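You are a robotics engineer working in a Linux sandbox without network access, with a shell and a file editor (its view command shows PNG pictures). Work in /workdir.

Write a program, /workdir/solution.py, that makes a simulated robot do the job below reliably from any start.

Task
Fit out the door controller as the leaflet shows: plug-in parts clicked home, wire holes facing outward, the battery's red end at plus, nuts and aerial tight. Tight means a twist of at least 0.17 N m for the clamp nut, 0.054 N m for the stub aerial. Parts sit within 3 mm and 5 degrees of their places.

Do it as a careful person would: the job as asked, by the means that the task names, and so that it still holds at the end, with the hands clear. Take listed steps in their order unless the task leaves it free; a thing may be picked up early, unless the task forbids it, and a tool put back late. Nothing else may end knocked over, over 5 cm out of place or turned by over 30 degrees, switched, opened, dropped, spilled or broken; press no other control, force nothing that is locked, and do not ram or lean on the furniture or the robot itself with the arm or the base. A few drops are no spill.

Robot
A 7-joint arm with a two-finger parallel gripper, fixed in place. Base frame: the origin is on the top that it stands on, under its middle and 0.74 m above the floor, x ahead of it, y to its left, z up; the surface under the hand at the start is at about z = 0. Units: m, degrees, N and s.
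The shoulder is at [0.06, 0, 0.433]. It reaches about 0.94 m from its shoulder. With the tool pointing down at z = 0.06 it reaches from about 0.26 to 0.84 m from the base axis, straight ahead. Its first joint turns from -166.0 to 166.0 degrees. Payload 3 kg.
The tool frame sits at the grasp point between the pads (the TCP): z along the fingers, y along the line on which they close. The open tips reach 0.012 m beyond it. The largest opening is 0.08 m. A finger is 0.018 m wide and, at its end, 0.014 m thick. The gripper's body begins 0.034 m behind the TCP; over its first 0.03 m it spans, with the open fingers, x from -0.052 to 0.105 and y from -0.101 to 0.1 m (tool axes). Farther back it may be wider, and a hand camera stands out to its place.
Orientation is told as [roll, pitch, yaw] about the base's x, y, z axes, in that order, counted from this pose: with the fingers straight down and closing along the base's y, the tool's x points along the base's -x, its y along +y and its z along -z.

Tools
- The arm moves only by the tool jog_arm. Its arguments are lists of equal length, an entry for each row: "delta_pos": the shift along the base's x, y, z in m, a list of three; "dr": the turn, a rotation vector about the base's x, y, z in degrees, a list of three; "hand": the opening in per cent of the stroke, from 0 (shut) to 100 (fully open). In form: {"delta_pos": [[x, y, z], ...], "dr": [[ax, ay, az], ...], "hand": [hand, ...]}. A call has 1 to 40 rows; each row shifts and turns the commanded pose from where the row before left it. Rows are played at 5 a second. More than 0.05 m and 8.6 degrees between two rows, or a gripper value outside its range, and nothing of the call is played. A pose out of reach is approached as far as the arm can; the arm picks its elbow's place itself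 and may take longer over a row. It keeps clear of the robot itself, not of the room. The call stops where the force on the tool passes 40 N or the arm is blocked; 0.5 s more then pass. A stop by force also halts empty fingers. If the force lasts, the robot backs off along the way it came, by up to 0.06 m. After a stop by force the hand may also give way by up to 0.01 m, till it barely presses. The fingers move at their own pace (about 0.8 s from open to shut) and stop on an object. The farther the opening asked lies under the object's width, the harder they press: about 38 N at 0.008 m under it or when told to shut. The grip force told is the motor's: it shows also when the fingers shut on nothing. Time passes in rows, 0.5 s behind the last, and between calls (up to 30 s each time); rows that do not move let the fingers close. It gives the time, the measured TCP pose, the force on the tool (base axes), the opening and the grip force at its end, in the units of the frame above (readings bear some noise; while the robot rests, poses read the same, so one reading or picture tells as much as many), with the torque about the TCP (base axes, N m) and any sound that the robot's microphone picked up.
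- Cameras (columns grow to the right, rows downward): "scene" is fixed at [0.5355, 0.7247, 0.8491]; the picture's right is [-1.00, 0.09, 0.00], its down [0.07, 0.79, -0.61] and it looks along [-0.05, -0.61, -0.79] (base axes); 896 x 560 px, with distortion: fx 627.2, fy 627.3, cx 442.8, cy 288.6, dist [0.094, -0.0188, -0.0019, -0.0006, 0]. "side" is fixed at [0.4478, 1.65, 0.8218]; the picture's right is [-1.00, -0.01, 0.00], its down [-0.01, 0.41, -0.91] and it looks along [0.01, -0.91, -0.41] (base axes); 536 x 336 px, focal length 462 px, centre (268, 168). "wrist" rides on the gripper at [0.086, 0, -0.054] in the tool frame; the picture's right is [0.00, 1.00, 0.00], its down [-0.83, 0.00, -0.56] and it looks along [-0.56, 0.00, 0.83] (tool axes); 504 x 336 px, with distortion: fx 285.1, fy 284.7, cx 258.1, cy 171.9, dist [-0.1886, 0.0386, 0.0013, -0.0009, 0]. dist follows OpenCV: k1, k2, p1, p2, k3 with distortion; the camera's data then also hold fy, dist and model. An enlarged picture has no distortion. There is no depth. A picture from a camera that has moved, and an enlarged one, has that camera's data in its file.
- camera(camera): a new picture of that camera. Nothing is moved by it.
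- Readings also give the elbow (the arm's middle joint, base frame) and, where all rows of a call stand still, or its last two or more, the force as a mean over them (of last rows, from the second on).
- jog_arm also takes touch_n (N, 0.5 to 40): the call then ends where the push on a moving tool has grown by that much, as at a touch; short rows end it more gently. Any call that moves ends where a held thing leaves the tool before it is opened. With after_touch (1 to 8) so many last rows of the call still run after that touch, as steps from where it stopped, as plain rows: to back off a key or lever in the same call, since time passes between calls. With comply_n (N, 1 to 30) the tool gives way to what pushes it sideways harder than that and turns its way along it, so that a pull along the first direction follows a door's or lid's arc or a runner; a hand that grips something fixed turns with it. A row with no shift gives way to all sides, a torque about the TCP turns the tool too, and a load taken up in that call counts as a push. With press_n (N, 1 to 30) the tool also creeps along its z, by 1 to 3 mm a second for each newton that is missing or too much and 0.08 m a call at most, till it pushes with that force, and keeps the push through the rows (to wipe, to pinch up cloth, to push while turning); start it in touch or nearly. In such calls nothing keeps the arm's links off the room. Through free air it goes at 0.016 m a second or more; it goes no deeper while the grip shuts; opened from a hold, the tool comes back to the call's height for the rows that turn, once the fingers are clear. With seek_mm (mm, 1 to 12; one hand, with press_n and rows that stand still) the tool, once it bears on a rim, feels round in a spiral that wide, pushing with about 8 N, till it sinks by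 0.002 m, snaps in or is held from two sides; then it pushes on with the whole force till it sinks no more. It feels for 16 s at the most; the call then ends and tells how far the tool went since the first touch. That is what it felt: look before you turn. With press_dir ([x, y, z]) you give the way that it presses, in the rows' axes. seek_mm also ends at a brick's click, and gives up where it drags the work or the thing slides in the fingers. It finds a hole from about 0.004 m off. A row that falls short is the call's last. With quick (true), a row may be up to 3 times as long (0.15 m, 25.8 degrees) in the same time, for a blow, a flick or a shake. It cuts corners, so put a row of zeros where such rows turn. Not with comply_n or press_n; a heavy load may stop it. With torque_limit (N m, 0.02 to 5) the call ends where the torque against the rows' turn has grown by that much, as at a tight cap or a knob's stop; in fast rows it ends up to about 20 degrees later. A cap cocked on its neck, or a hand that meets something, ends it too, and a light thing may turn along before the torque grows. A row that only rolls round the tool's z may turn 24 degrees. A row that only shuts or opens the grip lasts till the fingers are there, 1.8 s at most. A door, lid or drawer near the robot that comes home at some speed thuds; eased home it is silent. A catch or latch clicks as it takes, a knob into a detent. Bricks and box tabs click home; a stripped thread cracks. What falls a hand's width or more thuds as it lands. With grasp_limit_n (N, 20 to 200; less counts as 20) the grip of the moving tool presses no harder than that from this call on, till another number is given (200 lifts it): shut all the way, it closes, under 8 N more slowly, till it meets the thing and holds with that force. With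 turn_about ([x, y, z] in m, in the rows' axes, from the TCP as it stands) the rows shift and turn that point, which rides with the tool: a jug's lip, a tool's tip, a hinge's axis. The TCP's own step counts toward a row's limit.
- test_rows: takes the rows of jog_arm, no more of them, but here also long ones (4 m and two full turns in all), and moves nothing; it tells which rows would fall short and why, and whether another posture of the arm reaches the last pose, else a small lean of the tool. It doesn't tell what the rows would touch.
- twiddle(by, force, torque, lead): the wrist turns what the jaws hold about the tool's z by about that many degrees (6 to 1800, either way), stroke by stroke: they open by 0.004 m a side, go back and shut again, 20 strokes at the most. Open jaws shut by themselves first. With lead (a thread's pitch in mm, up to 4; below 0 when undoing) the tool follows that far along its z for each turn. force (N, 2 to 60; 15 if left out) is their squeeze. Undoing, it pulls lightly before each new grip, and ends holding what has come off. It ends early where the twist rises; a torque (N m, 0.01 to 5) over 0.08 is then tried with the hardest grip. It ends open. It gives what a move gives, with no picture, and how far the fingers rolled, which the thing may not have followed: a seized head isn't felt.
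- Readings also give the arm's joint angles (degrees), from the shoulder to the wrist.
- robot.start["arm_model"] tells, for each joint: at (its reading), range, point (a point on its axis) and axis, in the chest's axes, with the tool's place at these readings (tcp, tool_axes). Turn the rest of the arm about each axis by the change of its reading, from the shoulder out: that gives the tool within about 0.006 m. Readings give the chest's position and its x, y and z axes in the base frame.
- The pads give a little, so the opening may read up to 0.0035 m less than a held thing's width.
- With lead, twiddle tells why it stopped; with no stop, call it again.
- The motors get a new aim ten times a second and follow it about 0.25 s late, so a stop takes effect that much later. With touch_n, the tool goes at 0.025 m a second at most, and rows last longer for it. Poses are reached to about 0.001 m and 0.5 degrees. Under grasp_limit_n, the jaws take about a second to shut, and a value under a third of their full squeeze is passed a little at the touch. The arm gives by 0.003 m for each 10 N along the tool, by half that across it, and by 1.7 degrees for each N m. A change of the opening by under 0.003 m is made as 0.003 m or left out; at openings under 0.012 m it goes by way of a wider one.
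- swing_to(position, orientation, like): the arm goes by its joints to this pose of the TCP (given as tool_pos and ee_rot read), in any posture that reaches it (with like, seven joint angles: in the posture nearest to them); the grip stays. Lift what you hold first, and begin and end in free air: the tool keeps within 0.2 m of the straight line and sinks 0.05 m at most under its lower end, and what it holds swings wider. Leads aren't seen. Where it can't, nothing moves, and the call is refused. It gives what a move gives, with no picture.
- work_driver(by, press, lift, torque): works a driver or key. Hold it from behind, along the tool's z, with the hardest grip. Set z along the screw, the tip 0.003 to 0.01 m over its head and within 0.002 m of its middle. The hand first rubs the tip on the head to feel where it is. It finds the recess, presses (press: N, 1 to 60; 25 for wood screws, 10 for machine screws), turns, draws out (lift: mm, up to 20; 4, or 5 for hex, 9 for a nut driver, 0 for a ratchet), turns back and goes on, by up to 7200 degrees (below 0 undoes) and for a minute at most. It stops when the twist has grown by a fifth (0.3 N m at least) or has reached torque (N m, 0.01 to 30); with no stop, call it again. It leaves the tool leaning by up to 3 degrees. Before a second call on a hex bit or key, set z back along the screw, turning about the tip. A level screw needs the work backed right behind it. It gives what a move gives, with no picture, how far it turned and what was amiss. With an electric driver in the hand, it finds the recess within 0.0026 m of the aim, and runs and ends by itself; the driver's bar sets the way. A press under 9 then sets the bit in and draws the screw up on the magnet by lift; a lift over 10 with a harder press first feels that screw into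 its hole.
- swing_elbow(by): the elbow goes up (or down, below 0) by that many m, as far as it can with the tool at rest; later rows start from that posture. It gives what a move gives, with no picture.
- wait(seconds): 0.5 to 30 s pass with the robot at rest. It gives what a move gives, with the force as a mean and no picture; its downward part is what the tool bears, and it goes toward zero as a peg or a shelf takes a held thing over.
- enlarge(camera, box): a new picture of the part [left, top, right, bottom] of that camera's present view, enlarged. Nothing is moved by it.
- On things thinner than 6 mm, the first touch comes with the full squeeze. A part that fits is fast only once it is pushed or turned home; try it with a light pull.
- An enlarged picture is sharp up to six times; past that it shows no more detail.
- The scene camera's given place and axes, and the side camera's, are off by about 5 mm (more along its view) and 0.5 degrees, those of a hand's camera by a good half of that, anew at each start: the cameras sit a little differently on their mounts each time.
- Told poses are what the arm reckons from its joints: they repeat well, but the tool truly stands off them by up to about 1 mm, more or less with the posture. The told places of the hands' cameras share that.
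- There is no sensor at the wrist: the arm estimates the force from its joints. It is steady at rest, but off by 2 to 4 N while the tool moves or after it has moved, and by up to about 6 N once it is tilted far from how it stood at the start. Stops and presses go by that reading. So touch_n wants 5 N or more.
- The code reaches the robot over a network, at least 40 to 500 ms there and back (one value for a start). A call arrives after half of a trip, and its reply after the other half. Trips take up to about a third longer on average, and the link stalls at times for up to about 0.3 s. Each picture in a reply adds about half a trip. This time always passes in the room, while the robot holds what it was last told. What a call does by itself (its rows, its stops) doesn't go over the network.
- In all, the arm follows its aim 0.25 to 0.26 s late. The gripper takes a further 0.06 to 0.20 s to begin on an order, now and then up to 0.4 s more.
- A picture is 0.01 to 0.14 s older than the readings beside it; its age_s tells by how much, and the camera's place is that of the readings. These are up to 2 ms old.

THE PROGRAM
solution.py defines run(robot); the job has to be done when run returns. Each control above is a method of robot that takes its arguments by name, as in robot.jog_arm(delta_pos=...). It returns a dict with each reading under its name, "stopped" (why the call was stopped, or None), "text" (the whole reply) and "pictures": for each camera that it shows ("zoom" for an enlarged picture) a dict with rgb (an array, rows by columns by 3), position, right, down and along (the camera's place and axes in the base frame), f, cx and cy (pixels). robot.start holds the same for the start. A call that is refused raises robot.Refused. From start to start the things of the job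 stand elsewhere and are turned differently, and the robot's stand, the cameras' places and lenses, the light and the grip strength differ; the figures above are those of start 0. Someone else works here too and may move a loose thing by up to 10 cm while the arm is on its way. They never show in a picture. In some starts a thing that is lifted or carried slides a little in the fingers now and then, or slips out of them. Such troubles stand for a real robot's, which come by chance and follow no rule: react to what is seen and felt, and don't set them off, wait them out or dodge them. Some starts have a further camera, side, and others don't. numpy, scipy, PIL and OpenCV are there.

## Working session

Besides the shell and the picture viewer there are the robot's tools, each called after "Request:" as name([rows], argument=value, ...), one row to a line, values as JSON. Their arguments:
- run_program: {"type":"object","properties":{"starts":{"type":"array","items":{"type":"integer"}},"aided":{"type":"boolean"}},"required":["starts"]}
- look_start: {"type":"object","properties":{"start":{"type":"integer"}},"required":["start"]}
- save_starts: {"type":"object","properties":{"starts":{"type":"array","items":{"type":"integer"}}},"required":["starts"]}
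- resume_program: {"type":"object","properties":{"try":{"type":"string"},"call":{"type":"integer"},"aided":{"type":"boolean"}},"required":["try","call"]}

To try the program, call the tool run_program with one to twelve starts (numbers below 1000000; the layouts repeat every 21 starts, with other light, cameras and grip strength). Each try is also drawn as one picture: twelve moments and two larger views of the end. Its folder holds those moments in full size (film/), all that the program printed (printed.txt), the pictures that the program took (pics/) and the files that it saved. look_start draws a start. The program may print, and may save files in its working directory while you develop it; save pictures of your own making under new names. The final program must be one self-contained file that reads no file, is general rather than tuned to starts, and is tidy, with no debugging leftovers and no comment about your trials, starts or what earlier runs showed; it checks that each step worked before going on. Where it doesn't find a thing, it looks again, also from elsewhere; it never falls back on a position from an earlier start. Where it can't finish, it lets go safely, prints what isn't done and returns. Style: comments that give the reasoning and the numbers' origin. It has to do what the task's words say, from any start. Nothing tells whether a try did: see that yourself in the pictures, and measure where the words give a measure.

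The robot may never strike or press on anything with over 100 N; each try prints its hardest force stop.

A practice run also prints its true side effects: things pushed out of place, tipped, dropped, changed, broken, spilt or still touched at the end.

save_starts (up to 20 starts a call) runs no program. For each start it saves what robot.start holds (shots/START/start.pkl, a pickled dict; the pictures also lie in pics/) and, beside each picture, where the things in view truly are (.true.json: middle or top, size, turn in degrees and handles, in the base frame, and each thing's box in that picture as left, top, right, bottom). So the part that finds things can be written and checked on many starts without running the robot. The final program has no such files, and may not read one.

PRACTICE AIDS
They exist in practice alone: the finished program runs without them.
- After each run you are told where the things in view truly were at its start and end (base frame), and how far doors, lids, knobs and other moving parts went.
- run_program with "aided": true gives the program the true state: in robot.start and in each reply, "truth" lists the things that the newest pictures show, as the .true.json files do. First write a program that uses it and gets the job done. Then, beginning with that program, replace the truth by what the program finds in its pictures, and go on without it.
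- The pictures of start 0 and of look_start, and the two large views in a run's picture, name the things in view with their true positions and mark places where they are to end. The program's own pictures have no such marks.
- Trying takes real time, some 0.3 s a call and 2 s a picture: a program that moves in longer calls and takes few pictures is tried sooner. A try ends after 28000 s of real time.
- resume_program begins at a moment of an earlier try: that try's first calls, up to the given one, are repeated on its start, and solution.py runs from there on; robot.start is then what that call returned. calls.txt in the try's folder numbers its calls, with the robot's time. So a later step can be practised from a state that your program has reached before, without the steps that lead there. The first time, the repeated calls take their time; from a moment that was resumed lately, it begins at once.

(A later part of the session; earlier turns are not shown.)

```bash
cd /workdir && cat src/m_job.py
```

```text
# ---------------------------------------------------------------- handling the parts

def judge(kind, T, view, white, things):
    """A function that tells for poses near T the share of a part's edges that a view shows. Paint is no help in the hand's shade."""
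    sheet = Sheet(view, white, things, kind.shape, apply(T, kind.shape.middle))
    sheet.blur(0.4)
    return lambda U: sheet.shares(sheet.probes(U, things), U)[0]


class Hold:
    """A part between the pads, and its pose T in the tool's frame.

    One picture tells little about the distance from the camera, so T comes from where the part lay when it was
    taken. Later pictures are only compared with the first one, to see whether it has slid since.
    """

    def __init__(self, bench, part, squarely):
        arm = self.arm = bench.arm
        self.bench, self.part, self.kind, self.width, self.seen = bench, part, part.kind, arm.opening, None
        # Whether the part may be fast in its seat, and so must not be lifted.
        self.fast = part.screwed > OFF
        shape, lay = self.kind.shape, inv(arm.T) @ part.T
        # Shutting has turned the part's faces to the pads and centred it between them.
        across = pose(R=upright(Y))
        self.T = inv(across) @ righted(self.kind, across @ lay)
        self.T[1, 3] -= apply(self.T, shape.middle)[1]
        arm.load = np.vstack([apply(T, np.vstack([shape.corners[::3], shape.skin[0][::5]])) for T in (lay, self.T)])
        if squarely:
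            view = self.photo()
            self.T = self.fit(view, self.T, (0.3, 0.3, 0.3, 0.7, 0.7, 0.7), (1, 0.8, 0.6, 0.4, 0.3, 0.3))
            self.seen = self.fit(view, self.T, (1, 0.3, 1, 1, 2, 1), (0.6, 0.4, 0.3, 0.25, 0.2, 0.2))

    @property
    def grasp(self):
        return inv(self.T)

    @property
    def things(self):
        return self.bench.fixed() + self.bench.others([self.part])

    def photo(self):
        return self.arm.photo(apply(self.arm.T @ self.T, self.kind.shape.middle), self.kind.shape.radius + 0.008)

    def fit(self, view, T, doubt=(2, 0.3, 2, 1, 6, 1), sigmas=(1.5, 1.2, 1, 0.8, 0.6, 0.4, 0.3, 0.25, 0.2, 0.2)):
        """doubt is in mm and degrees, in the tool's axes: the pads fix the part across the jaws, along them it can slide and turn."""
        tool = self.arm.T
        axes = np.kron(np.eye(2), tool[:3, :3])
        prior = axes @ np.diag((np.array(doubt) * np.repeat([MM, np.pi / 180], 3)) ** -2.0) @ axes.T
        return inv(tool) @ refine(self.kind.shape, tool @ T, [view], sigmas, (tool @ T, prior), self.things)[0]

    def check(self):
        """Looks whether the part has slid between the pads, and follows it. Tells whether its pose is known."""
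        if self.seen is None:
            return False
        view, tool = self.photo(), self.arm.T
        share = judge(self.kind, tool @ self.seen, view, self.bench.white, self.things)
        edges = share(tool @ self.seen)
        # A part that sits still shows 0.6 of its edges or more. It slides the way of gravity, or turns between the pads.
        down = unit(-tool[2, :3] * [1, 0, 1])
        starts = itertools.product((0, 3, 6), (0, -12, 12)) if edges < 0.6 else [(0, 0)]
        tries = [self.fit(view, pose(down * slid * MM, turn(Y, angle)) @ self.seen) for slid, angle in starts]
        better = [share(tool @ T) for T in tries]
        # Other light alone moves the fit by up to 1 mm, from one edge of a bevel to the other, but gains little by it.
        if max(better) > edges + 0.12:
            seen, edges = tries[np.argmax(better)], max(better)
            self.T, self.seen = seen @ inv(self.seen) @ self.T, seen
        return edges >= 0.3


class Job:
    """The leaflet's steps, each made of looking, taking, turning the part over where needed, and fitting it."""

    # Places to try where a part misses its seat (mm): along the camera's view, which is the least sure, and across it.
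    PECKS = ((0, 0), (1.5, 0), (-1.5, 0), (0, 1.3), (0, -1.3), (3, 0), (-3, 0))
    # Within this height of its home, a plug-in part is past its socket's bevelled rim.
    MOUTH = 0.005
    # The least twist that the task counts as tight (N m), and the thread's pitch (mm).
    THREADS = {NUT: (0.17, 1.0), AERIAL: (0.054, 0.7)}

    def __init__(self, arm):
        self.arm, self.bench, self.hold = arm, Bench(arm), None
        # The opening that the jaws last shut from, and so can go back to.
        self.loose = STROKE

    def transit(self):
        return self.bench.transit([self.hold.part] if self.hold else [])

    def hover(self, T):
        """Goes to a place straight above the TCP pose T, in a posture from which the arm can sink to it."""
        arm, room = self.arm, self.transit()
        height = max(0.03, arm.headroom(room, T))
        if not any(arm.travel(room, shifted(T, Z * height), q) for q in self.bench.room().approach(T, height, arm.q)):
            raise Trouble('no way for the arm')

    def come_down(self, T, force=8):
        """Sideways till the hand is over T, then down to it. Gives the height that is left."""
        over = shifted(T, Z * (self.arm.aim[2, 3] - T[2, 3]))
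        if self.arm.slide(over, 0.04):
            raise Trouble(f'stopped: {self.arm.stopped}')
        return self.arm.sink(T, force)

    def look_again(self, part, views, wary):
        """Checks with one more picture that the part lies as it did, and refines its pose."""
        bench, kind = self.bench, part.kind
        things = bench.fixed() + bench.others([part])
        views.append(self.arm.photo(part.middle, kind.shape.radius + 0.01))
        prior = np.diag(np.r_[2 * MM, 2 * MM, 0.4 * MM, np.radians([0.8, 0.8, 3])] ** -2.0)
        T = refine(kind.shape, part.T, views, (1.5, 1.2, 1, 0.8, 0.6, 0.5, 0.4, 0.3, 0.3), (part.T, prior), things)[0]
        # A low camera may have a neighbour in its way.
        in_sight = len(kind.shape.visible(T, views[-1], things)) > 0.5 * len(kind.shape.visible(T, views[-1]))
        # A part in its place shows half of its edges or more, the dark and thin card a third.
        if in_sight and judge(kind, T, views[-1], bench.white, things)(T) < (0.4 if wary and kind is not CARD else 0.22):
            part.lose(part.middle)
            raise Trouble('the part is not where it was')
        nest = bench.nest(part) if kind is CARD else None
        if nest is not None:
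            # Seen edge on, the card shows its place along its length and its height to 2 mm; its nest shows them to 0.5 mm.
            nest = bench.as_seen(nest, BOARD, views, bench.others())
            T = shifted(T, nest[:3, :3] @ (-apply(inv(nest), T[:3, 3]) * [1, 0, 1]))
        part.T = T

    def take(self, part, move, wary):
        """Shuts the jaws on the part. Unless wary, a poor likeness in the last pictures is enough."""
        arm, kind, views = self.arm, part.kind, []
        arm.jaws(move.opening)
        self.hover(move.hand)
        # From here on the part is described in the same way as the move does.
        part.T = planned = move.hand @ inv(move.grasp)
        self.look_again(part, views, wary)
        change = level(part.T @ inv(planned))[:3, :3]
        shift = (part.middle - apply(planned, kind.shape.middle)) * [1, 1, 0]
        left = self.come_down(pose(move.hand[:3, 3] + shift, change @ move.hand[:3, :3]), 7)
        if arm.stopped:
            arm.slide(shifted(arm.aim, Z * 0.5 * MM))
        if left > 0.003:
            part.lose(part.middle)
            raise Trouble('the fingers met something above the part')
        self.look_again(part, views, wary)
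        self.loose = move.opening
        arm.jaws(0)
        # The pads' give makes the opening read up to 3.5 mm less than the part is wide.
        least, most = (move.width, move.width + 0.002) if move.goal is not None else (kind.shape.size.min(), move.opening - 0.002)
        if not max(least - 0.004, 0.002) < arm.opening < most:
            part.lose(part.middle)
            raise Trouble('the jaws missed the part')
        self.hold = Hold(self.bench, part, move.goal is not None)
        part.lose(part.middle)

    def let_go(self, slack):
        """Opens the jaws a little, and rises clear."""
        arm, hold = self.arm, self.hold
        arm.load, self.hold = np.zeros((0, 3)), None
        hold.part.lose(apply(arm.T @ hold.T, hold.kind.shape.middle))
        if hold.part.fitted:
            hold.part.T = self.bench.board @ hold.part.seat
        arm.jaws(max(spread(hold.width + MM, slack), arm.asked))
        arm.rise(self.bench.room([hold.part], hold.part.last[2] + hold.kind.shape.size.max() / 2 - 0.015), 0.02)

    def parking(self):
        """A TCP pose that sets the part on open ground about as it is held, and the ground's height."""
        arm, room = self.arm, self.bench.room()
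        lean = np.degrees(np.arcsin(arm.T[2, 0]))
        points = np.vstack([fingers(arm.opening, FINGER.corners) + MM * Z, arm.load])
        hands, grounds, costs = [], [], []
        for (rank, spot), share, yaw in itertools.product(enumerate(self.bench.open_spots(room, arm.T[:3, 3])), (1, 0.6, 0.3, 0), range(0, 360, 30)):
            R = spin(2, yaw) @ spin(1, lean * share) @ DOWN
            hands.append(pose(spot - Z * (points @ R[2]).min(), R))
            grounds.append(spot[2])
            costs.append(0.1 * rank + abs(lean) * (1 - share) / 30)
        hands = np.array(hands)
        costs += crowding(room, hands, arm.opening, spread(arm.opening, TAKING)) + room.reach(hands, arm.q)[1]
        return hands[costs.argmin()], grounds[costs.argmin()]

    def put(self, move=None):
        """Lays the part on open ground, as the move has it or else just as it is held, and looks how it has settled."""
        arm, hold = self.arm, self.hold
        shape = hold.kind.shape
        arm.rise(self.transit(), 0.02)
        T, ground = (move.goal @ move.grasp, apply(move.goal, shape.corners)[:, 2].min()) if move else self.parking()
        self.hover(T)
        doubt = 0.008
        if move and hold.check():
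            # If the part has turned between the pads, the hand makes up for as much of that as the table lets it.
            room, hand = self.bench.room(), T
            error = np.degrees(difference(move.goal, hand @ hold.T)[3:] @ hand[:3, 1])
            for R in [turn(hand[:3, 1], error * share) for share in (1, 0.6, 0.3, 0)] + [upright(-hand[:3, 2])]:
                T = grounded(shape, pose(hand[:3, 3], R @ hand[:3, :3]) @ hold.T, ground) @ hold.grasp
                if np.isfinite(crowding(room, shifted(T, Z * MM)[None], hold.width, spread(hold.width, TAKING))[0]):
                    break
            doubt = 0.003
        left = self.come_down(shifted(T, Z * doubt), 6) + doubt
        if not arm.stopped:
            left = arm.sink(shifted(T, -Z * doubt), 5, 0.008) - doubt
        if left > doubt + 0.003:
            self.bench.avoid(apply(arm.T @ hold.T, shape.middle))
            raise Trouble('something is in the way of the part')
        arm.slide(shifted(arm.aim, Z * 0.4 * MM))
        self.let_go(TAKING)
        self.bench.study(hold.part, hold.part.last, 0.015)

    def line_up(self, seat):
        """Brings the part close over its seat, and measures both from there. Gives the seat as seen."""
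        arm, bench, hold = self.arm, self.bench, self.hold
        arm.rise(self.transit(), 0.02)
        self.hover(seat @ hold.grasp)
        self.check_hold(seat)
        if self.come_down(shifted(seat @ hold.grasp, Z * (hold.part.entry + 0.008))) > 0.003:
            raise Trouble('something is in the way of the part')
        self.check_hold(seat)
        views = [arm.photo(seat[:3, 3], radius) for radius in (0.03, 0.07)]
        return bench.as_seen(seat, CHASSIS, views, bench.others() + [(hold.kind.shape, arm.T @ hold.T)])

    def check_hold(self, seat):
        """Makes sure that the part, as it is held now, can still go into its seat."""
        hold, room = self.hold, self.bench.room()
        known = hold.check()
        T = shifted(seat @ hold.grasp, Z * 0.002)[None]
        free = np.isfinite(crowding(room, T, hold.width, spread(hold.width, LEAVING - MM)) + room.reach(T)[1])[0]
        on_axis = hold.T[2, 2] < -np.cos(np.radians(3)) and np.hypot(*hold.grasp[:2, 3]) < 1.5 * MM
        if not (known and free and (on_axis or hold.kind.fixing != 'screw')):
            raise Trouble('the part has slid too far between the pads')

    def push_home(self, T, firmly):
        """Pushes the part down till the hand is at T. Tells whether it is home, or a nut or the aerial on its thread."""
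        arm, part = self.arm, self.hold.part
        if part.kind.fixing == 'screw':
            # On its thread's tip a part stands 4 mm lower than on the stud's top.
            return arm.push(T, 6) < part.entry - 0.0027
        if part.kind.fixing == 'lay':
            left = arm.push(T, 10)
            return left < 0.002 or left < part.entry - 0.002 and arm.push(T, 20) < 0.002
        arm.clicked = False
        for force in (14, 24, 34, 45):
            clicked, left = arm.clicked, arm.push(T, force)
            # The click can come 2 mm before the end, and then one more push follows it.
            if clicked or arm.clicked and left < 0.8 * MM:
                break
            # Only a part that has found the socket's mouth gets the full force; on the rim that would turn it between the pads.
            if not arm.clicked and (left > part.entry + 0.002 or force > 20 and left > self.MOUTH and not firmly):
                break
        return arm.clicked

    def enter(self, seat, firmly):
        """Gets the part home or onto its thread, trying round about where it misses. Gives the seat as felt."""
        arm, hold = self.arm, self.hold
        for along, across in self.PECKS:
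            side = unit((seat @ hold.grasp)[:3, 1] * [1, 1, 0])
            tried = shifted(seat, (along * np.cross(Z, side) + across * side) * MM)
            home = tried @ hold.grasp
            arm.slide(shifted(home, Z * max(arm.aim[2, 3] - home[2, 3], hold.part.entry + 0.002)), touch_n=10)
            if self.push_home(home, firmly and not along and not across):
                return tried
            jammed = hold.kind.fixing == 'click' and arm.T[2, 3] - home[2, 3] < self.MOUTH
            out = max(home[2, 3] + hold.part.entry, arm.T[2, 3]) + 0.003
            # Anywhere else the card would fall flat, so it is left standing in its slot to be taken afresh.
            if jammed and hold.kind is CARD or arm.slide(shifted(arm.aim, Z * (out - arm.aim[2, 3])), touch_n=PULL):
                self.let_go(LEAVING)
                raise Trouble('the part is stuck')
            if jammed:
                raise Trouble('the part has given way between the pads')
            self.check_hold(seat)
        raise Trouble('the part does not go in')

    def due(self, part):
        """How far to screw a part on for now.

        A nut that bears on one end of the clamp tips it over the battery's edge, off the other stud's thread or hard
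        against the other nut. So the two are done up by turns, neither more than one step ahead.
        """
        return min([TIGHT] + [other.screwed + 1 for other in self.bench.parts if other.kind is part.kind and other is not part])

    def screw(self, seat):
        """Turns the part down its thread as far as is due."""
        arm, hold, due = self.arm, self.hold, self.due(self.hold.part)
        least, pitch = self.THREADS[hold.kind]
        home = seat[:3, 3] + Z * hold.grasp[2, 3]
        left, arm.load, arm.asked = arm.T[2, 3] - home[2], np.zeros((0, 3)), spread(hold.width, 0.012)
        hold.part.screwed = LOOSE
        # The hand wanders as it works, so it is set true after every two turns. Loose is about two turns short of the end.
        for _ in range(round(left / 0.002) - 1 if due == LOOSE else 6):
            # Once the fingers have rolled past the thread's end, they slip: then they grip harder, and less twist has to do.
            slipping = left < -1.5 * pitch * MM
            torque = least * (0.47 if due < TIGHT else 1.25 if slipping else 1.55)
            reply = arm.robot.twiddle(by=720, force=40 if slipping and due == TIGHT else 20, torque=torque, lead=pitch)
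            arm.read(reply)
            left -= pitch * MM * reply.get('fingers rolled', 0) / 360
            arm.slide(pose(home + Z * max(left, 0), upright(-arm.T[:3, 2]) @ arm.T[:3, :3]), touch_n=10)
            if due > LOOSE and 'rose to the torque' in reply['text'] or due == SNUG and slipping:
                hold.part.screwed = due
                break
            if reply.get('fingers rolled', 0) < 90:
                break

    def seat(self, seat, standing_in, firmly):
        """Fits the held part, which may stand in its seat already."""
        arm, hold = self.arm, self.hold
        part, screws = hold.part, hold.kind.fixing == 'screw'
        above = (arm.T @ hold.T - seat)[2, 3]
        # One that was right down before the push has had its click already.
        if standing_in and (screws or self.push_home(shifted(arm.aim, -Z * above), True) or above < MM):
            seat = shifted(seat, (arm.T @ hold.T - seat)[:3, 3] * [1, 1, 0])
        else:
            seat = self.enter(self.line_up(seat), firmly)
        hold.fast, part.fitted = True, part.kind.fixing == 'click'
        if screws:
            self.screw(seat)
        self.let_go(LEAVING)

    def choose(self, part, shunned, stops):
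        """The next move for a part; where it cannot be got at, one that takes a neighbour out of the way."""
        bench = self.bench
        room, room_with, seat = bench.room([part]), bench.room(), bench.board @ part.seat
        setting = part, room, room_with, seat, stages_for(part.kind, room, bench.board, bench.open_spots(room, seat[:3, 3])), shunned
        move = plan(*setting, stops) or stops < 3 and plan(*setting, 3)
        if not move or reluctance(move.hand[None], shunned)[0] > 1:
            move = snatch(part, room, room_with, shunned) or move
        if move:
            return part, move
        loose = [other for other in bench.parts if other.T is not None and not (other.fitted or other.screwed or other is part)]
        for other in sorted(loose, key=lambda other: np.linalg.norm(other.middle - part.middle))[:3]:
            move = np.linalg.norm(other.middle - part.middle) < 0.13 and snatch(other, bench.room([other]), room_with, shunned)
            if move:
                return other, move
        part.lose(part.middle)
        raise Trouble('there is no way to take the part')

    def recover(self, trouble):
        """Gets the hand free and empty after trouble: what it holds is laid down, never let fall."""
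        arm = self.arm
        for attempt in range(4):
            try:
                if self.hold and isinstance(trouble, Slipped):
                    self.hold.part.lose(arm.T[:3, 3])
                    arm.load, self.hold = np.zeros((0, 3)), None
                    self.loose = 0
                if self.hold is None:
                    if arm.asked == 0:
                        arm.jaws(self.loose)
                    arm.rise(self.transit(), 0.02)
                elif self.hold.fast:
                    self.let_go(LEAVING)
                elif attempt < 2 and 'held back' not in str(trouble):
                    self.put()
                else:
                    arm.sink(shifted(arm.aim, -Z * arm.aim[2, 3]), 6)
                    arm.slide(shifted(arm.aim, Z * 0.5 * MM))
                    self.let_go(LEAVING)
                return
            except (Trouble, arm.robot.Refused) as more:
                trouble = more

    def fit(self, part):
        """Brings one part to its seat, whatever happens to it on the way."""
        bench, shunned, stops, failures = self.bench, [], 3, 0
        for _ in range(16):
            try:
                if part.fitted or part.T is None and not bench.find_again(part):
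                    return
                beside, above, angle = bench.off_seat(part)
                standing_in = beside < 0.0025 and above < part.entry - MM and angle < 7
                part.screwed = part.screwed if standing_in else OFF
                if standing_in and abs(above) < 0.002 and (part.screwed == TIGHT or part.kind.fixing == 'lay' and angle < 3):
                    part.T, part.fitted = bench.board @ part.seat, True
                    return
                if TIGHT > part.screwed >= self.due(part) and above < 0.004:
                    return
                taken, move = self.choose(part, shunned, stops)
                # The hand's pose counts as one to shun until the step at it has worked.
                shunned.append(move.hand)
                self.take(taken, move, not failures)
                if move.goal is None:
                    self.put()
                    shunned, stops = [], 3
                    continue
                shunned[-1] = move.goal @ move.grasp
                if move.seats:
                    self.seat(move.goal, standing_in, failures > 0)
                else:
                    self.put(move)
                    stops = max(stops - 1, 0)
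                shunned.pop()
            except (Trouble, self.arm.robot.Refused) as trouble:
                print(f'{part.kind.name}: {trouble}')
                self.recover(trouble)
                stops, failures = 3, failures + 1

    def work(self):
        """Goes through the leaflet's steps; what would not go in its turn gets a second chance at the end."""
        parts = self.bench.parts
        self.bench.take_stock()
        # The clamp goes onto the battery, and the nuts onto the clamp.
        needs = {CLAMP: BATTERY, NUT: CLAMP}
        # Each nut has two turns before the aerial's: one to get it on, one to tighten it.
        for part in 2 * (parts[:-1] + parts[-3:]):
            if not part.fitted and all(other.fitted for other in parts if other.kind is needs.get(part.kind)):
                self.fit(part)
        self.arm.rise(self.transit(), 0.2 - self.arm.T[2, 3])


def run(robot):
    job = None
    try:
        job = Job(Arm(robot))
        job.work()
    except Exception as trouble:
        # Whatever ends the job, the hand must not be left holding a part.
        print(f'Stopped: {trouble!r}')
        if job:
            job.recover(trouble)
    missing = [part.kind.name for part in job.bench.parts if not part.fitted] if job else [kind.name for kind, *_ in STEPS]
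    print('Not done: ' + ', '.join(missing) if missing else 'All parts are fitted.')
```

```bash
cd /workdir && cat src/k_plan.py src/j_bench.py
```

```text
# ---------------------------------------------------------------- choosing grasps

# The pad's face in the tool's x and z: its middle and half its size.
PAD_MIDDLE, PAD_HALF = 3 * MM, 8.75 * MM
# How much wider than the part the jaws stand: to take it, and to let go of it between neighbours.
TAKING, LEAVING = 0.008, 0.004
STEEPEST = 62  # degrees; with more lean the hand would meet the table before the fingers do


class Grasps:
    """All ways to hold a kind of part: TCP poses in its frame, turned in steps of 5 degrees about the closing axis."""

    def __init__(self, kind):
        rows = []
        for group, ((axis, block), sign, angle) in enumerate(itertools.product(kind.grips, (1, -1), range(0, 360, 5))):
            size, centre = np.r_[block[:2], block[3] - block[2]] * MM, Z * np.mean(block[2:]) * MM
            side = np.cross(Z, axis)
            along = turn(axis, angle) @ -Z
            R = np.c_[np.cross(sign * axis, along), sign * axis, along]
            extents = abs(size @ side), size[2]
            face = np.array([u * extents[0] * side + v * extents[1] * Z for u, v in itertools.product(np.linspace(-0.45, 0.45, 10), repeat=2)])
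            # The pads may sit off the face's middle, towards the hand, to keep the finger tips off the ground.
            offsets = []
            for direction, extent in zip((side, Z), extents):
                steps = np.arange(0, extent / 2 + 1.4 * PAD_HALF, np.clip(extent / 7, MM, 6 * MM))
                square = abs(along @ direction) < 0.2
                offsets.append(np.outer(np.r_[steps, -steps[1:]] if square else -np.sign(along @ direction) * steps, direction))
            pads = (offsets[0][:, None] + offsets[1]).reshape(-1, 3)
            touched = (np.abs((face - pads[:, None]) @ R[:, ::2]) < PAD_HALF).all(-1)
            area = extents[0] * extents[1] / (170 * MM ** 2)
            share = np.minimum(touched.mean(1) * max(area, 1), 1)
            # A grip far from the middle lets the part's weight, or the push into its seat, turn it between the pads.
            lever = touched @ face / np.maximum(touched.sum(1), 1)[:, None]
            lever = np.abs(lever @ side) + 0.3 * np.abs(lever[:, 2])
            palm = (kind.shape.corners @ along).min() - (centre + pads) @ along + PAD_MIDDLE > -0.028
            cost = 0.8 * (1 - share) ** 2 + 25 * lever + 0.3 * max(1 - area, 0)
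            for k in np.flatnonzero((share > 0.2) & palm):
                rows.append((pose(centre + pads[k] - PAD_MIDDLE * along, R), size @ axis, group, cost[k]))
        self.T, self.width, self.group, self.cost = (np.array(column) for column in zip(*rows))


grasps = functools.cache(Grasps)


def spread(width, slack):
    """The opening round a part. Under 12 mm the jaws would go by way of a wider one."""
    return max(width + slack, 0.013)


def crowding(room, T, width, opening, shut_room=None):
    """A cost for each TCP pose: zero with plenty of room round hand and fingers, infinite where they would touch."""
    cost = np.full(len(T), np.inf)
    i = np.flatnonzero(room.gap(T, np.vstack([fingers(opening, FINGER.corners), HAND_OUTLINE]), 1) > 0.0007)
    i = i[room.gap(T[i], fingers(opening, FINGER_SKIN), 1) > 0.0007]
    i = i[(shut_room or room).gap(T[i], fingers(width, FINGER_SKIN[FINGER_SKIN[:, 1] < 3 * MM]), 0) > 0.0005]
    body = room.gap(T[i], HAND_SKIN, 5)
    i, body = i[body > 0.0025], body[body > 0.0025]
    tips = room.gap(T[i], fingers(opening, FINGER_SKIN[FINGER_SKIN[:, 2] > -0.012]), 3)
    cost[i] = 0.3 * np.clip(1 - tips / 0.003, 0, 1) + 0.5 * np.clip(1 - body / 0.012, 0, 1) ** 2
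    return cost


def fit(room, ways, T, slack, allowed=True, shut_room=None, reach=True):
    """The cost of each grasp on a part at T (one pose, or one for each grasp)."""
    hands = T @ ways.T
    cost = np.full(len(hands), np.inf, np.float32)
    usable = allowed & (hands[:, 2, 2] < -np.cos(np.radians(STEEPEST))) & (np.abs(hands[:, 2, 1]) < 0.4)
    for width in np.unique(ways.width[usable]):
        i = np.flatnonzero(usable & (ways.width == width))
        cost[i] = crowding(room, hands[i], width, spread(width, slack), shut_room)
    i = np.flatnonzero(np.isfinite(cost))
    if reach and len(i):
        # Grasps of one attitude lie within a few mm of each other, so the arm is tried for the farthest of them.
        i = i[np.argsort(-np.linalg.norm(hands[i, :3, 3] - room.joints.shoulder, axis=1))]
        _, first, member = np.unique(ways.group[i], return_index=True, return_inverse=True)
        cost[i] += room.reach(hands[i[first]])[1][member]
    return cost


def tipped(kind, ways, T, degrees):
    """For each grasp, the part's pose when it is set down short of T by a tilt that spares the hand as much lean."""
    hands = T @ ways.T
    axes = hands[:, :3, 1] * np.sign(hands[:, 2, :1])
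    poses = np.tile(T, (len(hands), 1, 1))
    poses[:, :3, :3] = Rotation.from_rotvec(np.radians(degrees) * axes).as_matrix() @ T[:3, :3]
    poses[:, :3, 3] = apply(T, kind.shape.middle) - poses[:, :3, :3] @ kind.shape.middle
    return grounded(kind.shape, poses, apply(T, kind.shape.corners)[:, 2].min())


class Stage:
    """A way to lay a part down on open ground, and what each grasp costs there to put it and to take it."""

    # A part that is let go up to 10 degrees short of its rest falls into it; the narrowest, a plug's nose, tips at 14.
    TILTS = np.array([0, 5, 10])

    def __init__(self, kind, T, guess=None):
        self.kind, self.T, self.sure = kind, T, False
        if guess:
            self.put, self.take = guess.put, guess.take

    def work_out(self, room, allowed=True, reach=True):
        ways = grasps(self.kind)
        self.take = fit(room, ways, self.T, TAKING, allowed, reach=reach)
        leaning = allowed & ((self.T @ ways.T)[:, 2, 2] > -0.87)
        puts = [self.take] + [fit(room, ways, tipped(self.kind, ways, self.T, tilt), TAKING, leaning, reach=reach) + 0.003 * tilt ** 2 for tilt in self.TILTS[1:]]
        self.put, self.tilt, self.sure = np.min(puts, 0), self.TILTS[np.argmin(puts, 0)], reach
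        if not reach:
            # Until the arm has been tried on it, a stage is taken to cost a little more than a good one does.
            self.put, self.take = self.put + 0.3, self.take + 0.3
        return self


@functools.cache
def open_stages(kind):
    """The part's rests on an empty table. A fuse or card on its blades is no rest."""
    empty = Room(None, (0, 0))
    rests = [up for up in kind.rests if up[2] < 1 or kind not in (RED_FUSE, PURPLE_FUSE, CARD)]
    return [Stage(kind, grounded(kind.shape, pose(-upright(up) @ kind.shape.middle, upright(up)), 0)).work_out(empty, reach=False) for up in rests]


def stages_for(kind, room, board, spots):
    """The ways to lay a part down for a new grasp: at the open spots, and for the card across the wide nests."""
    stages = [Stage(kind, pose(spot, turn(Z, yaw)) @ stage.T, stage) for spot in spots for yaw in range(0, 360, 30) for stage in open_stages(kind)]
    # Flat on the table, the card is too low for pads that lean far enough to stand it up. Its chips, 19.6 mm up, bridge a nest.
    for (_, x, y, _, width, top), yaw in itertools.product(NESTS if kind is CARD else (), (90, -90)):
        if width > 10:
            T = board @ pose(np.array([x, y, top + 2.6]) * MM, turn(Z, yaw) @ upright(Y)) @ pose(-Z * 19.6 * MM)
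            stages.append(Stage(kind, T).work_out(room, reach=False))
    return stages


def variants(kind, T):
    """The poses that describe the same part; for a round one, starting from that with its x level."""
    if kind.same is ALL_ROUND and abs(T[2, 2]) < 0.998:
        T = T @ pose(R=turn(Z, -np.degrees(np.arctan2(T[2, 0], T[2, 1]))))
    return [T @ S for S in kind.same]


def seat_costs(kind, room, seat):
    """The cost of each grasp for the move into the seat, for each of the poses in which the part fits it."""
    ways = grasps(kind)
    lean = np.degrees(np.arccos(np.abs(ways.T[:, 2, 2]).clip(0, 1)))
    if kind.fixing == 'screw':
        # The wrist turns about the tool's own axis, so that has to be the thread's.
        allowed = (lean < 1) & (np.hypot(ways.T[:, 0, 3], ways.T[:, 1, 3]) < 0.1 * MM)
    else:
        allowed = lean < (STEEPEST if kind.fixing == 'click' else 21)
    seats = [seat @ S for S in kind.same]
    return seats, np.array([fit(room, ways, T, LEAVING, allowed) + lean / 70 for T in seats], np.float32)


# hand is the TCP pose at which the jaws shut, from `opening` to about `width`; grasp is that pose in the part's frame.
# goal is the part's next pose, in its seat if `seats`; it is None where the part is only to be brought into the open.
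Move = collections.namedtuple('Move', 'hand width opening grasp goal seats')


def reluctance(hands, shunned):
    """A cost for being like one of the TCP poses that have failed before."""
    return sum((0.7 * (np.abs(hands - hand) < [0.2, 0.2, 0.2, 0.012]).all((1, 2)) for hand in shunned), np.zeros(len(hands)))


def plan(part, room, room_with, seat, stages, shunned, stops_left):
    """The first move of the cheapest way to take a part to its seat, laying it down at most `stops_left` times; or None."""
    kind, ways = part.kind, grasps(part.kind)
    seats, into = seat_costs(kind, room, seat)
    into += [reluctance(T @ ways.T, shunned) for T in seats]
    starts = variants(kind, part.T)
    out = np.array([fit(room_with, ways, T, TAKING, shut_room=room) + reluctance(T @ ways.T, shunned) for T in starts])
    own, seated = (ways.cost + 1).astype(np.float32), into.min(0)
    for _ in range(60):
        put, take = np.array([stage.put for stage in stages]), np.array([stage.take for stage in stages])
        # held[n][g] is the cost from holding the part by grasp g to its seat with at most n stops, lying[n][k] from stage k.
        held, lying = [seated], []
        for _ in range(stops_left):
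            lying.append((take + (own + held[-1])).min(1))
            held.append(np.minimum(seated, (put + lying[-1][:, None]).min(0)))
        total = out + own + held[-1]
        if not np.isfinite(total.min()):
            return None
        start, first = np.unravel_index(total.argmin(), total.shape)
        g, stops = first, []
        for n in reversed(range(stops_left)):
            if held[n + 1][g] >= seated[g]:
                break
            stops.append(stages[(put[:, g] + lying[n]).argmin()])
            g = (stops[-1].take + own + held[n]).argmin()
        doubtful = [stage for stage in stops if not stage.sure]
        if not doubtful:
            goal = tipped(kind, ways, stops[0].T, stops[0].tilt[first])[first] if stops else seats[into[:, first].argmin()]
            width, grasp = ways.width[first], ways.T[first]
            return Move(starts[start] @ grasp, width, spread(width, TAKING), grasp, goal, not stops)
        stage = doubtful[0].work_out(room, np.isfinite(doubtful[0].put))
        stage.put += reluctance(stage.T @ ways.T, shunned)
    return None


def snatch(part, room, room_with, shunned):
    """A move that only gets a part out of a tight place, the hand turned and tilted in any way that fits in there; or None.

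    The pads need not meet its faces squarely: they turn it to themselves, or hold it by two corners.
    """
    shape = part.kind.shape
    points = apply(part.T, np.vstack([piece.rim(max(shape.radius / 9, 1.5 * MM)) for piece in shape.pieces])) - part.middle
    offsets = np.linspace(-1, 1, 9) * max(shape.radius - 0.008, 0.009)
    backs = np.array([-1.5, 0, 1, 2, 3, 4, 5, 6, 7, 8, 9, 10, 12, 14]) * MM + max(points[:, 2].max() - 0.012, 0)
    rows = []
    for yaw, lean, roll in itertools.product(range(0, 360, 10), (0, 15, 30, 45, -15, -30), (0, 10, -10, 20, -20)):
        R = spin(2, yaw) @ spin(1, lean) @ spin(0, roll) @ DOWN
        x, y, z = (points @ R).T
        # The part's extent between the fingers, for each place of the pads and for their last few mm left out.
        beside, beyond = np.abs(x - offsets[:, None]) - PAD_HALF, z + backs[:, None] - PAD_HALF
        sides = []
        for rim, tip in ((-MM, -MM), (1.5 * MM, 2 * MM), (0, 5 * MM)):
            inside = (beside[:, None] < -rim) & (beyond < -tip)
            sides.append([np.where(inside, s * y, -1).max(-1) for s in (1, -1)])
        width, firm, deep = np.sum(sides, 1).clip(0)
        askew = np.degrees(np.arccos(np.abs(R[:, 1] @ part.T[:3, :3]).max()))
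        # Where the part is widest at the pads' very rim, the squeeze tends to drive it out; a long one swings wide as it turns.
        cost = (150 * (width - firm) + 0.5 * (1 - deep / np.maximum(width, MM)) + 20 * (np.abs(offsets)[:, None] + np.abs(backs))
                + askew * shape.radius + abs(lean) / 200 + abs(roll) / 50)
        for i, j in zip(*np.nonzero((firm > 0.7 * width) & (firm > 0.004) & (width < 0.06))):
            middle = (sides[0][0][i, j] - sides[0][1][i, j]) / 2
            rows.append((cost[i, j], width[i, j], *(R @ [offsets[i], middle, -backs[j] - PAD_MIDDLE]), *R.ravel()))
    rows = np.array(sorted(rows)).reshape(-1, 14)
    hands = np.tile(pose(), (len(rows), 1, 1))
    hands[:, :3, 3], hands[:, :3, :3] = part.middle + rows[:, 2:5], rows[:, 5:].reshape(-1, 3, 3)
    own, widths = rows[:, 0] + reluctance(hands, shunned), np.round(rows[:, 1] / 0.002) * 0.002
    best, least = None, np.inf
    for first in range(0, len(rows), 3000):
        chunk = first + np.flatnonzero(own[first:first + 3000] < least)
        for width, slack in itertools.product(np.unique(widths[chunk]), (0.016, 0.01, 0.006)):
            i = chunk[widths[chunk] == width]
            cost = own[i] + crowding(room_with, hands[i], 0.7 * width, spread(width, slack), room) + 0.15 * (slack < TAKING)
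            i, cost = i[cost < least], cost[cost < least]
            if len(i):
                cost += room.reach(hands[i])[1]
                if cost.min() < least:
                    hand, least = hands[i[cost.argmin()]], cost.min()
                    best = Move(hand, width, spread(width, slack), inv(part.T) @ hand, None, False)
    return best


# ---------------------------------------------------------------- knowing where everything is

# How far a nut or the aerial has been screwed on.
OFF, LOOSE, SNUG, TIGHT = range(4)


class Part:
    """One part of the job: its seat in the board's frame, and its pose T if that is known, else the place to look first."""

    def __init__(self, kind, seat, entry):
        self.kind, self.seat, self.entry = kind, pose(np.array(seat) * MM), entry * MM
        self.T, self.last, self.screwed, self.fitted = None, None, OFF, False

    def lose(self, point):
        self.T, self.last = None, point

    @property
    def middle(self):
        return apply(self.T, self.kind.shape.middle)


class Bench:
    """Finds the board, trues the camera on the chassis, and keeps track of the parts."""

    # Free moves keep 20 mm over this height, and so pass over any small part, wherever it may have been moved to.
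    LID = 0.028

    def __init__(self, arm):
        self.arm, self.parts = arm, [Part(*step) for step in STEPS]
        self.board, wide = find_board(arm)
        self.leaflet, self.white = find_leaflet(wide, self.board), whiteness(wide, self.board)
        self.bare = Room(arm.joints, self.board[:3, 3], self.fixed())
        self.table, self.heap = table_and_clutter(wide, self.white, self.board, self.bare)
        views = self.survey(self.bare.with_things((), 0.16))
        self.map_clutter(wide + views)
        self.true_up()
        for view in wide + views:
            view.T = view.told @ arm.correction
        self.leaflet, self.white = find_leaflet(wide + views, self.board), whiteness(views, self.board)
        self.bare = Room(arm.joints, self.board[:3, 3], self.fixed())
        self.map_clutter(wide + views)
        self.glances = self.glance(views)

    def fixed(self):
        return [(BOARD, self.board), (CHASSIS, self.board), (LEAFLET, self.leaflet), (PEDESTAL, pose())]

    def others(self, but=()):
        return [(part.kind.shape, part.T) for part in self.parts if part.T is not None and part not in but]

    def room(self, but=(), lid=0.0):
        return self.cluttered.with_things(self.others(but), lid)

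    def transit(self, but=()):
        """The room for free moves; while a tall part is missing, it may stand anywhere."""
        tall = [BOARD_TOP * MM + part.kind.shape.size[2] for part in self.parts if part.T is None and part not in but]
        return self.room(but, max([self.LID] + tall))

    def on_plan(self, plan, points):
        """The values of a plan at points of the table."""
        cell = ((apply(inv(self.board), points) - CELLS[0, 0])[..., :2] / CELL).round().astype(int)
        return plan[cell[..., 1].clip(0, plan.shape[0] - 1), cell[..., 0].clip(0, plan.shape[1] - 1)]

    def map_clutter(self, views):
        self.table, self.heap = table_and_clutter(views, self.white, self.board, self.bare)
        heap = self.on_plan(self.heap * ndimage.binary_dilation(self.table, disc(0.06)), self.bare.spots(2))
        self.cluttered = self.bare.with_things(())
        self.cluttered.heights[:] = np.maximum(self.bare.heights, np.kron(heap / Room.UNIT, np.ones((2, 2))))

    def glance(self, views):
        return [Glance(view, self.white, self.board, self.fixed(), self.bare) for view in views]

    def survey(self, room, shift=0.0):
        """Pictures of the table, taken until the part of it round the board has been seen about twice."""
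        grid = apply(self.board, CELLS)
        wanted = (np.abs(CELLS[..., 0]) < 0.52) & (np.abs(CELLS[..., 1] + 0.02) < 0.27) & (self.heap == 0) & (self.bare.height(grid, 8) < 0.016)
        need, views = 1.0 * wanted, []
        for _ in range(9):
            pull = cv2.GaussianBlur(need, (0, 0), 0.07 / CELL) * wanted
            if pull.max() < 0.06:
                break
            target = grid.reshape(-1, 3)[pull.argmax()] + shift * self.board[:3, 0]
            if self.arm.look_at(room, target, 0.4, steepest=20) or self.arm.look_at(room, target, 0.4):
                views += self.arm.quarters()
                need = np.maximum(need - np.minimum(np.max([sight(view, grid, self.bare) for view in views[-4:]], 0), 0.7), 0)
            need *= 1 - 0.6 * (np.linalg.norm(grid - target, axis=-1) < 0.1)
        return views

    def true_up(self):
        """Looks at the chassis from all round, which gives its pose and the camera's to some tenths of a mm."""
        arm, room, stations = self.arm, self.transit(), []
        middle = apply(self.board, [-0.02, 0, 0.02])
        for _ in range(7):
            earlier = [Z] + [views[0].eye - middle for views in stations[-4:]]
            if (arm.look_at(room, middle, 0.24, earlier, 30, rolls=[views[0].T[:3, 0] for views in stations[-1:]])
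                    or arm.look_at(room, middle, 0.24, earlier[-1:], 18)):
                stations.append([arm.photo(apply(self.board, [x, 0, 0.02]), 0.06) for x in (-0.085, 0.01, 0.095)])
        if len(stations) < 3:
            raise Trouble('the chassis cannot be seen from enough sides')
        self.board, arm.correction = calibrate(self.board, stations, arm.correction)

    def as_seen(self, T, shape, views, blockers):
        """A pose on the board or the chassis, moved to where views from the arm's present posture show that shape."""
        # What the arm reckons of its pose is off by up to 1 mm, differently in each posture.
        prior = self.board, belief(0.7, 0.15, 0.15)
        return refine(shape, self.board, views, (1.2, 1, 0.8, 0.6, 0.4, 0.3, 0.3, 0.25), prior, blockers)[0] @ inv(self.board) @ T

    def nest(self, part):
        """The pose of the nest that the part stands in, or None."""
        nests = [self.board @ pose(np.array([x, y, BOARD_TOP]) * MM) for kind, x, y, *_ in NESTS if kind is part.kind]
        return next((T for T in nests if apart(T, part.T)[0] < 0.004 and turned_apart(part.kind, T, part.T) < 12), None)

    def levels(self, point):
        """The heights on which a part near a point may rest."""
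        near = self.bare.height(point + np.array(list(itertools.product(np.arange(-20, 21, 4), np.arange(-20, 21, 4), [0]))) * MM)
        low, high = near.min(), min(near.max(), 0.028)
        return np.linspace(low, high, int(np.ceil(max(high - low, 0) / 0.005)) + 1)

    def study(self, part, point, reach, rivals=(), seat=None):
        """Looks at a place from two to four sides. Tells whether the part is there, and then notes how it lies.

        rivals are other kinds of part that might be taken for it. With a seat, it is looked for standing in that.
        """
        arm, kind, room, views = self.arm, part.kind, self.transit([part]), []
        things, part.T = self.fixed() + self.others([part]), None

        def guesses(sort):
            if seat is None:
                return lying_near(sort, point, self.levels(point), reach)
            return [seat], np.outer(np.arange(0, part.entry, 1.5 * MM), Z)

        # A part shows half or more of its edges, and a gaudy one its paint; pale paint looks much like the board.
        least = np.array([0.42, -0.15 if kind.pale or kind is CARD else 0.25])
        for count in (2, 3, 4):
            while len(views) < count:
                earlier = [view.eye - point for view in views]
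                if not (arm.look_at(room, point, 0.22, earlier, 40) or arm.look_at(room, point, 0.25, earlier, 12)):
                    break
                views.append(arm.photo(point, 1.3 * kind.shape.radius + reach))
            if not views:
                return False
            T, score, lead, shares = interpret(kind, views, self.white, things, *guesses(kind))
            if (shares > least + 0.08).all() and lead > 20 * len(views) or len(views) < count or (shares < least - 0.12).any():
                break
            point = apply(T, kind.shape.middle)
        if (shares > least).all() and all(interpret(rival, views, self.white, things, *guesses(rival))[1] < score for rival in rivals):
            part.T = T
        return part.T is not None

    def off_seat(self, part):
        """How far a part is beside its seat and above it (m), and turned from it (degrees)."""
        seat = self.board @ part.seat
        offset = part.middle - apply(seat, part.kind.shape.middle)
        angle = np.degrees(np.arccos(min(part.T[2, 2], 1))) if part.kind.same is ALL_ROUND else turned_apart(part.kind, part.T, seat)
        return np.hypot(*offset[:2]), offset[2], angle

    def likely(self):
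        """Where a part can lie. Past the table's rim the floor shows, and rims of cloth look like many things."""
        possible = ndimage.binary_erosion(self.table, disc(0.04)) & (self.heap < 0.04) & (self.bare.height(apply(self.board, CELLS)) < 0.09)
        return possible * np.where(ndimage.binary_dilation(self.heap > 0, disc(0.03)), 0.5, 1)

    def search(self, part, glances, tries):
        """Studies the places in the glances that look most like the part."""
        grid = apply(self.board, CELLS)
        plan = trace(part.kind, glances, self.others([part]), self.likely())
        # A nest hides the outline of a pale part that stands in it, so there any sign counts double.
        for kind, x, y, *_ in NESTS:
            plan *= 1 + (kind is part.kind) * (np.hypot(CELLS[..., 0] - x * MM, CELLS[..., 1] - y * MM) < 0.01)
        rivals = {other.kind for other in self.parts if other.kind.pale and part.kind.pale and not other.fitted} - {part.kind, BATTERY, AERIAL}
        for _ in range(tries):
            if plan.max() < 0.03:
                break
            point = grid.reshape(-1, 3)[plan.argmax()]
            point = np.r_[point[:2], self.levels(point).mean() + part.kind.shape.size.min() / 2]
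            if self.study(part, point, 0.015 if part.kind is not AERIAL else 0.027, rivals):
                return True
            plan *= np.linalg.norm((grid - point)[..., :2], axis=-1) > 0.012 + 0.4 * part.kind.shape.radius
        return False

    def take_stock(self):
        """Finds the parts, the gaudy and the big ones first: each one found makes the others easier to tell."""
        order = [BLUE_PLUG, GREEN_PLUG, PURPLE_FUSE, RELAY, ORANGE_PLUG, BATTERY, RED_FUSE, NUT, CARD, CLAMP, RADIO, AERIAL, GREY_PLUG]
        for tries in (2, 5):
            for part in sorted(self.parts, key=lambda part: order.index(part.kind)):
                if part.T is None:
                    self.search(part, self.glances, tries)

    def find_again(self, part):
        """Finds a part: in its seat if it was last near that, then round its last place, then anywhere on the table."""
        arm, seat = self.arm, self.board @ part.seat
        middle = apply(seat, part.kind.shape.middle)
        if part.last is not None:
            if np.linalg.norm((part.last - middle)[:2]) < 0.04 and self.study(part, middle, 0.008, seat=seat):
                return True
            point = np.r_[part.last[:2], 0.02]
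            arm.jaws(STROKE)
            if arm.look_at(self.transit(), point, 0.36, steepest=20) or arm.look_at(self.transit(), point, 0.36):
                if self.search(part, self.glance(arm.quarters()), 3):
                    return True
        return any(self.search(part, self.glance(self.survey(self.transit(), shift)), 6) for shift in (0.0, 0.06))

    def avoid(self, point):
        """Keeps away from a place where the hand met something that is not known."""
        self.cluttered.stamp(box(0, 0, 30, 30, 0, point[2] / MM, 'dark'), pose(point * [1, 1, 0]))

    def open_spots(self, room, near, count=3):
        """Level, bare places with much room round them, in easy reach and not far from a point."""
        spots = room.spots(5)
        z = spots[..., 2].astype(np.float32)
        level = ndimage.maximum_filter(z, 13) - ndimage.minimum_filter(z, 13) < MM
        room_round = np.minimum(ndimage.distance_transform_edt(z < 0.02) * 0.005, 0.12)
        out = np.linalg.norm(spots[..., :2] - self.arm.joints.shoulder[:2], axis=-1)
        score = room_round - 0.6 * np.maximum(np.abs(out - 0.48) - 0.07, 0) - 0.06 * np.linalg.norm(spots - near, axis=-1)
        score[~(level & (z < 0.009) & self.on_plan(ndimage.binary_erosion(self.table, disc(0.14)), spots))] = -9
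        chosen = []
        for _ in range(count):
            chosen.append(spots.reshape(-1, 3)[score.argmax()])
            score[np.linalg.norm(spots - chosen[-1], axis=-1) < 0.09] = -9
        return chosen
```

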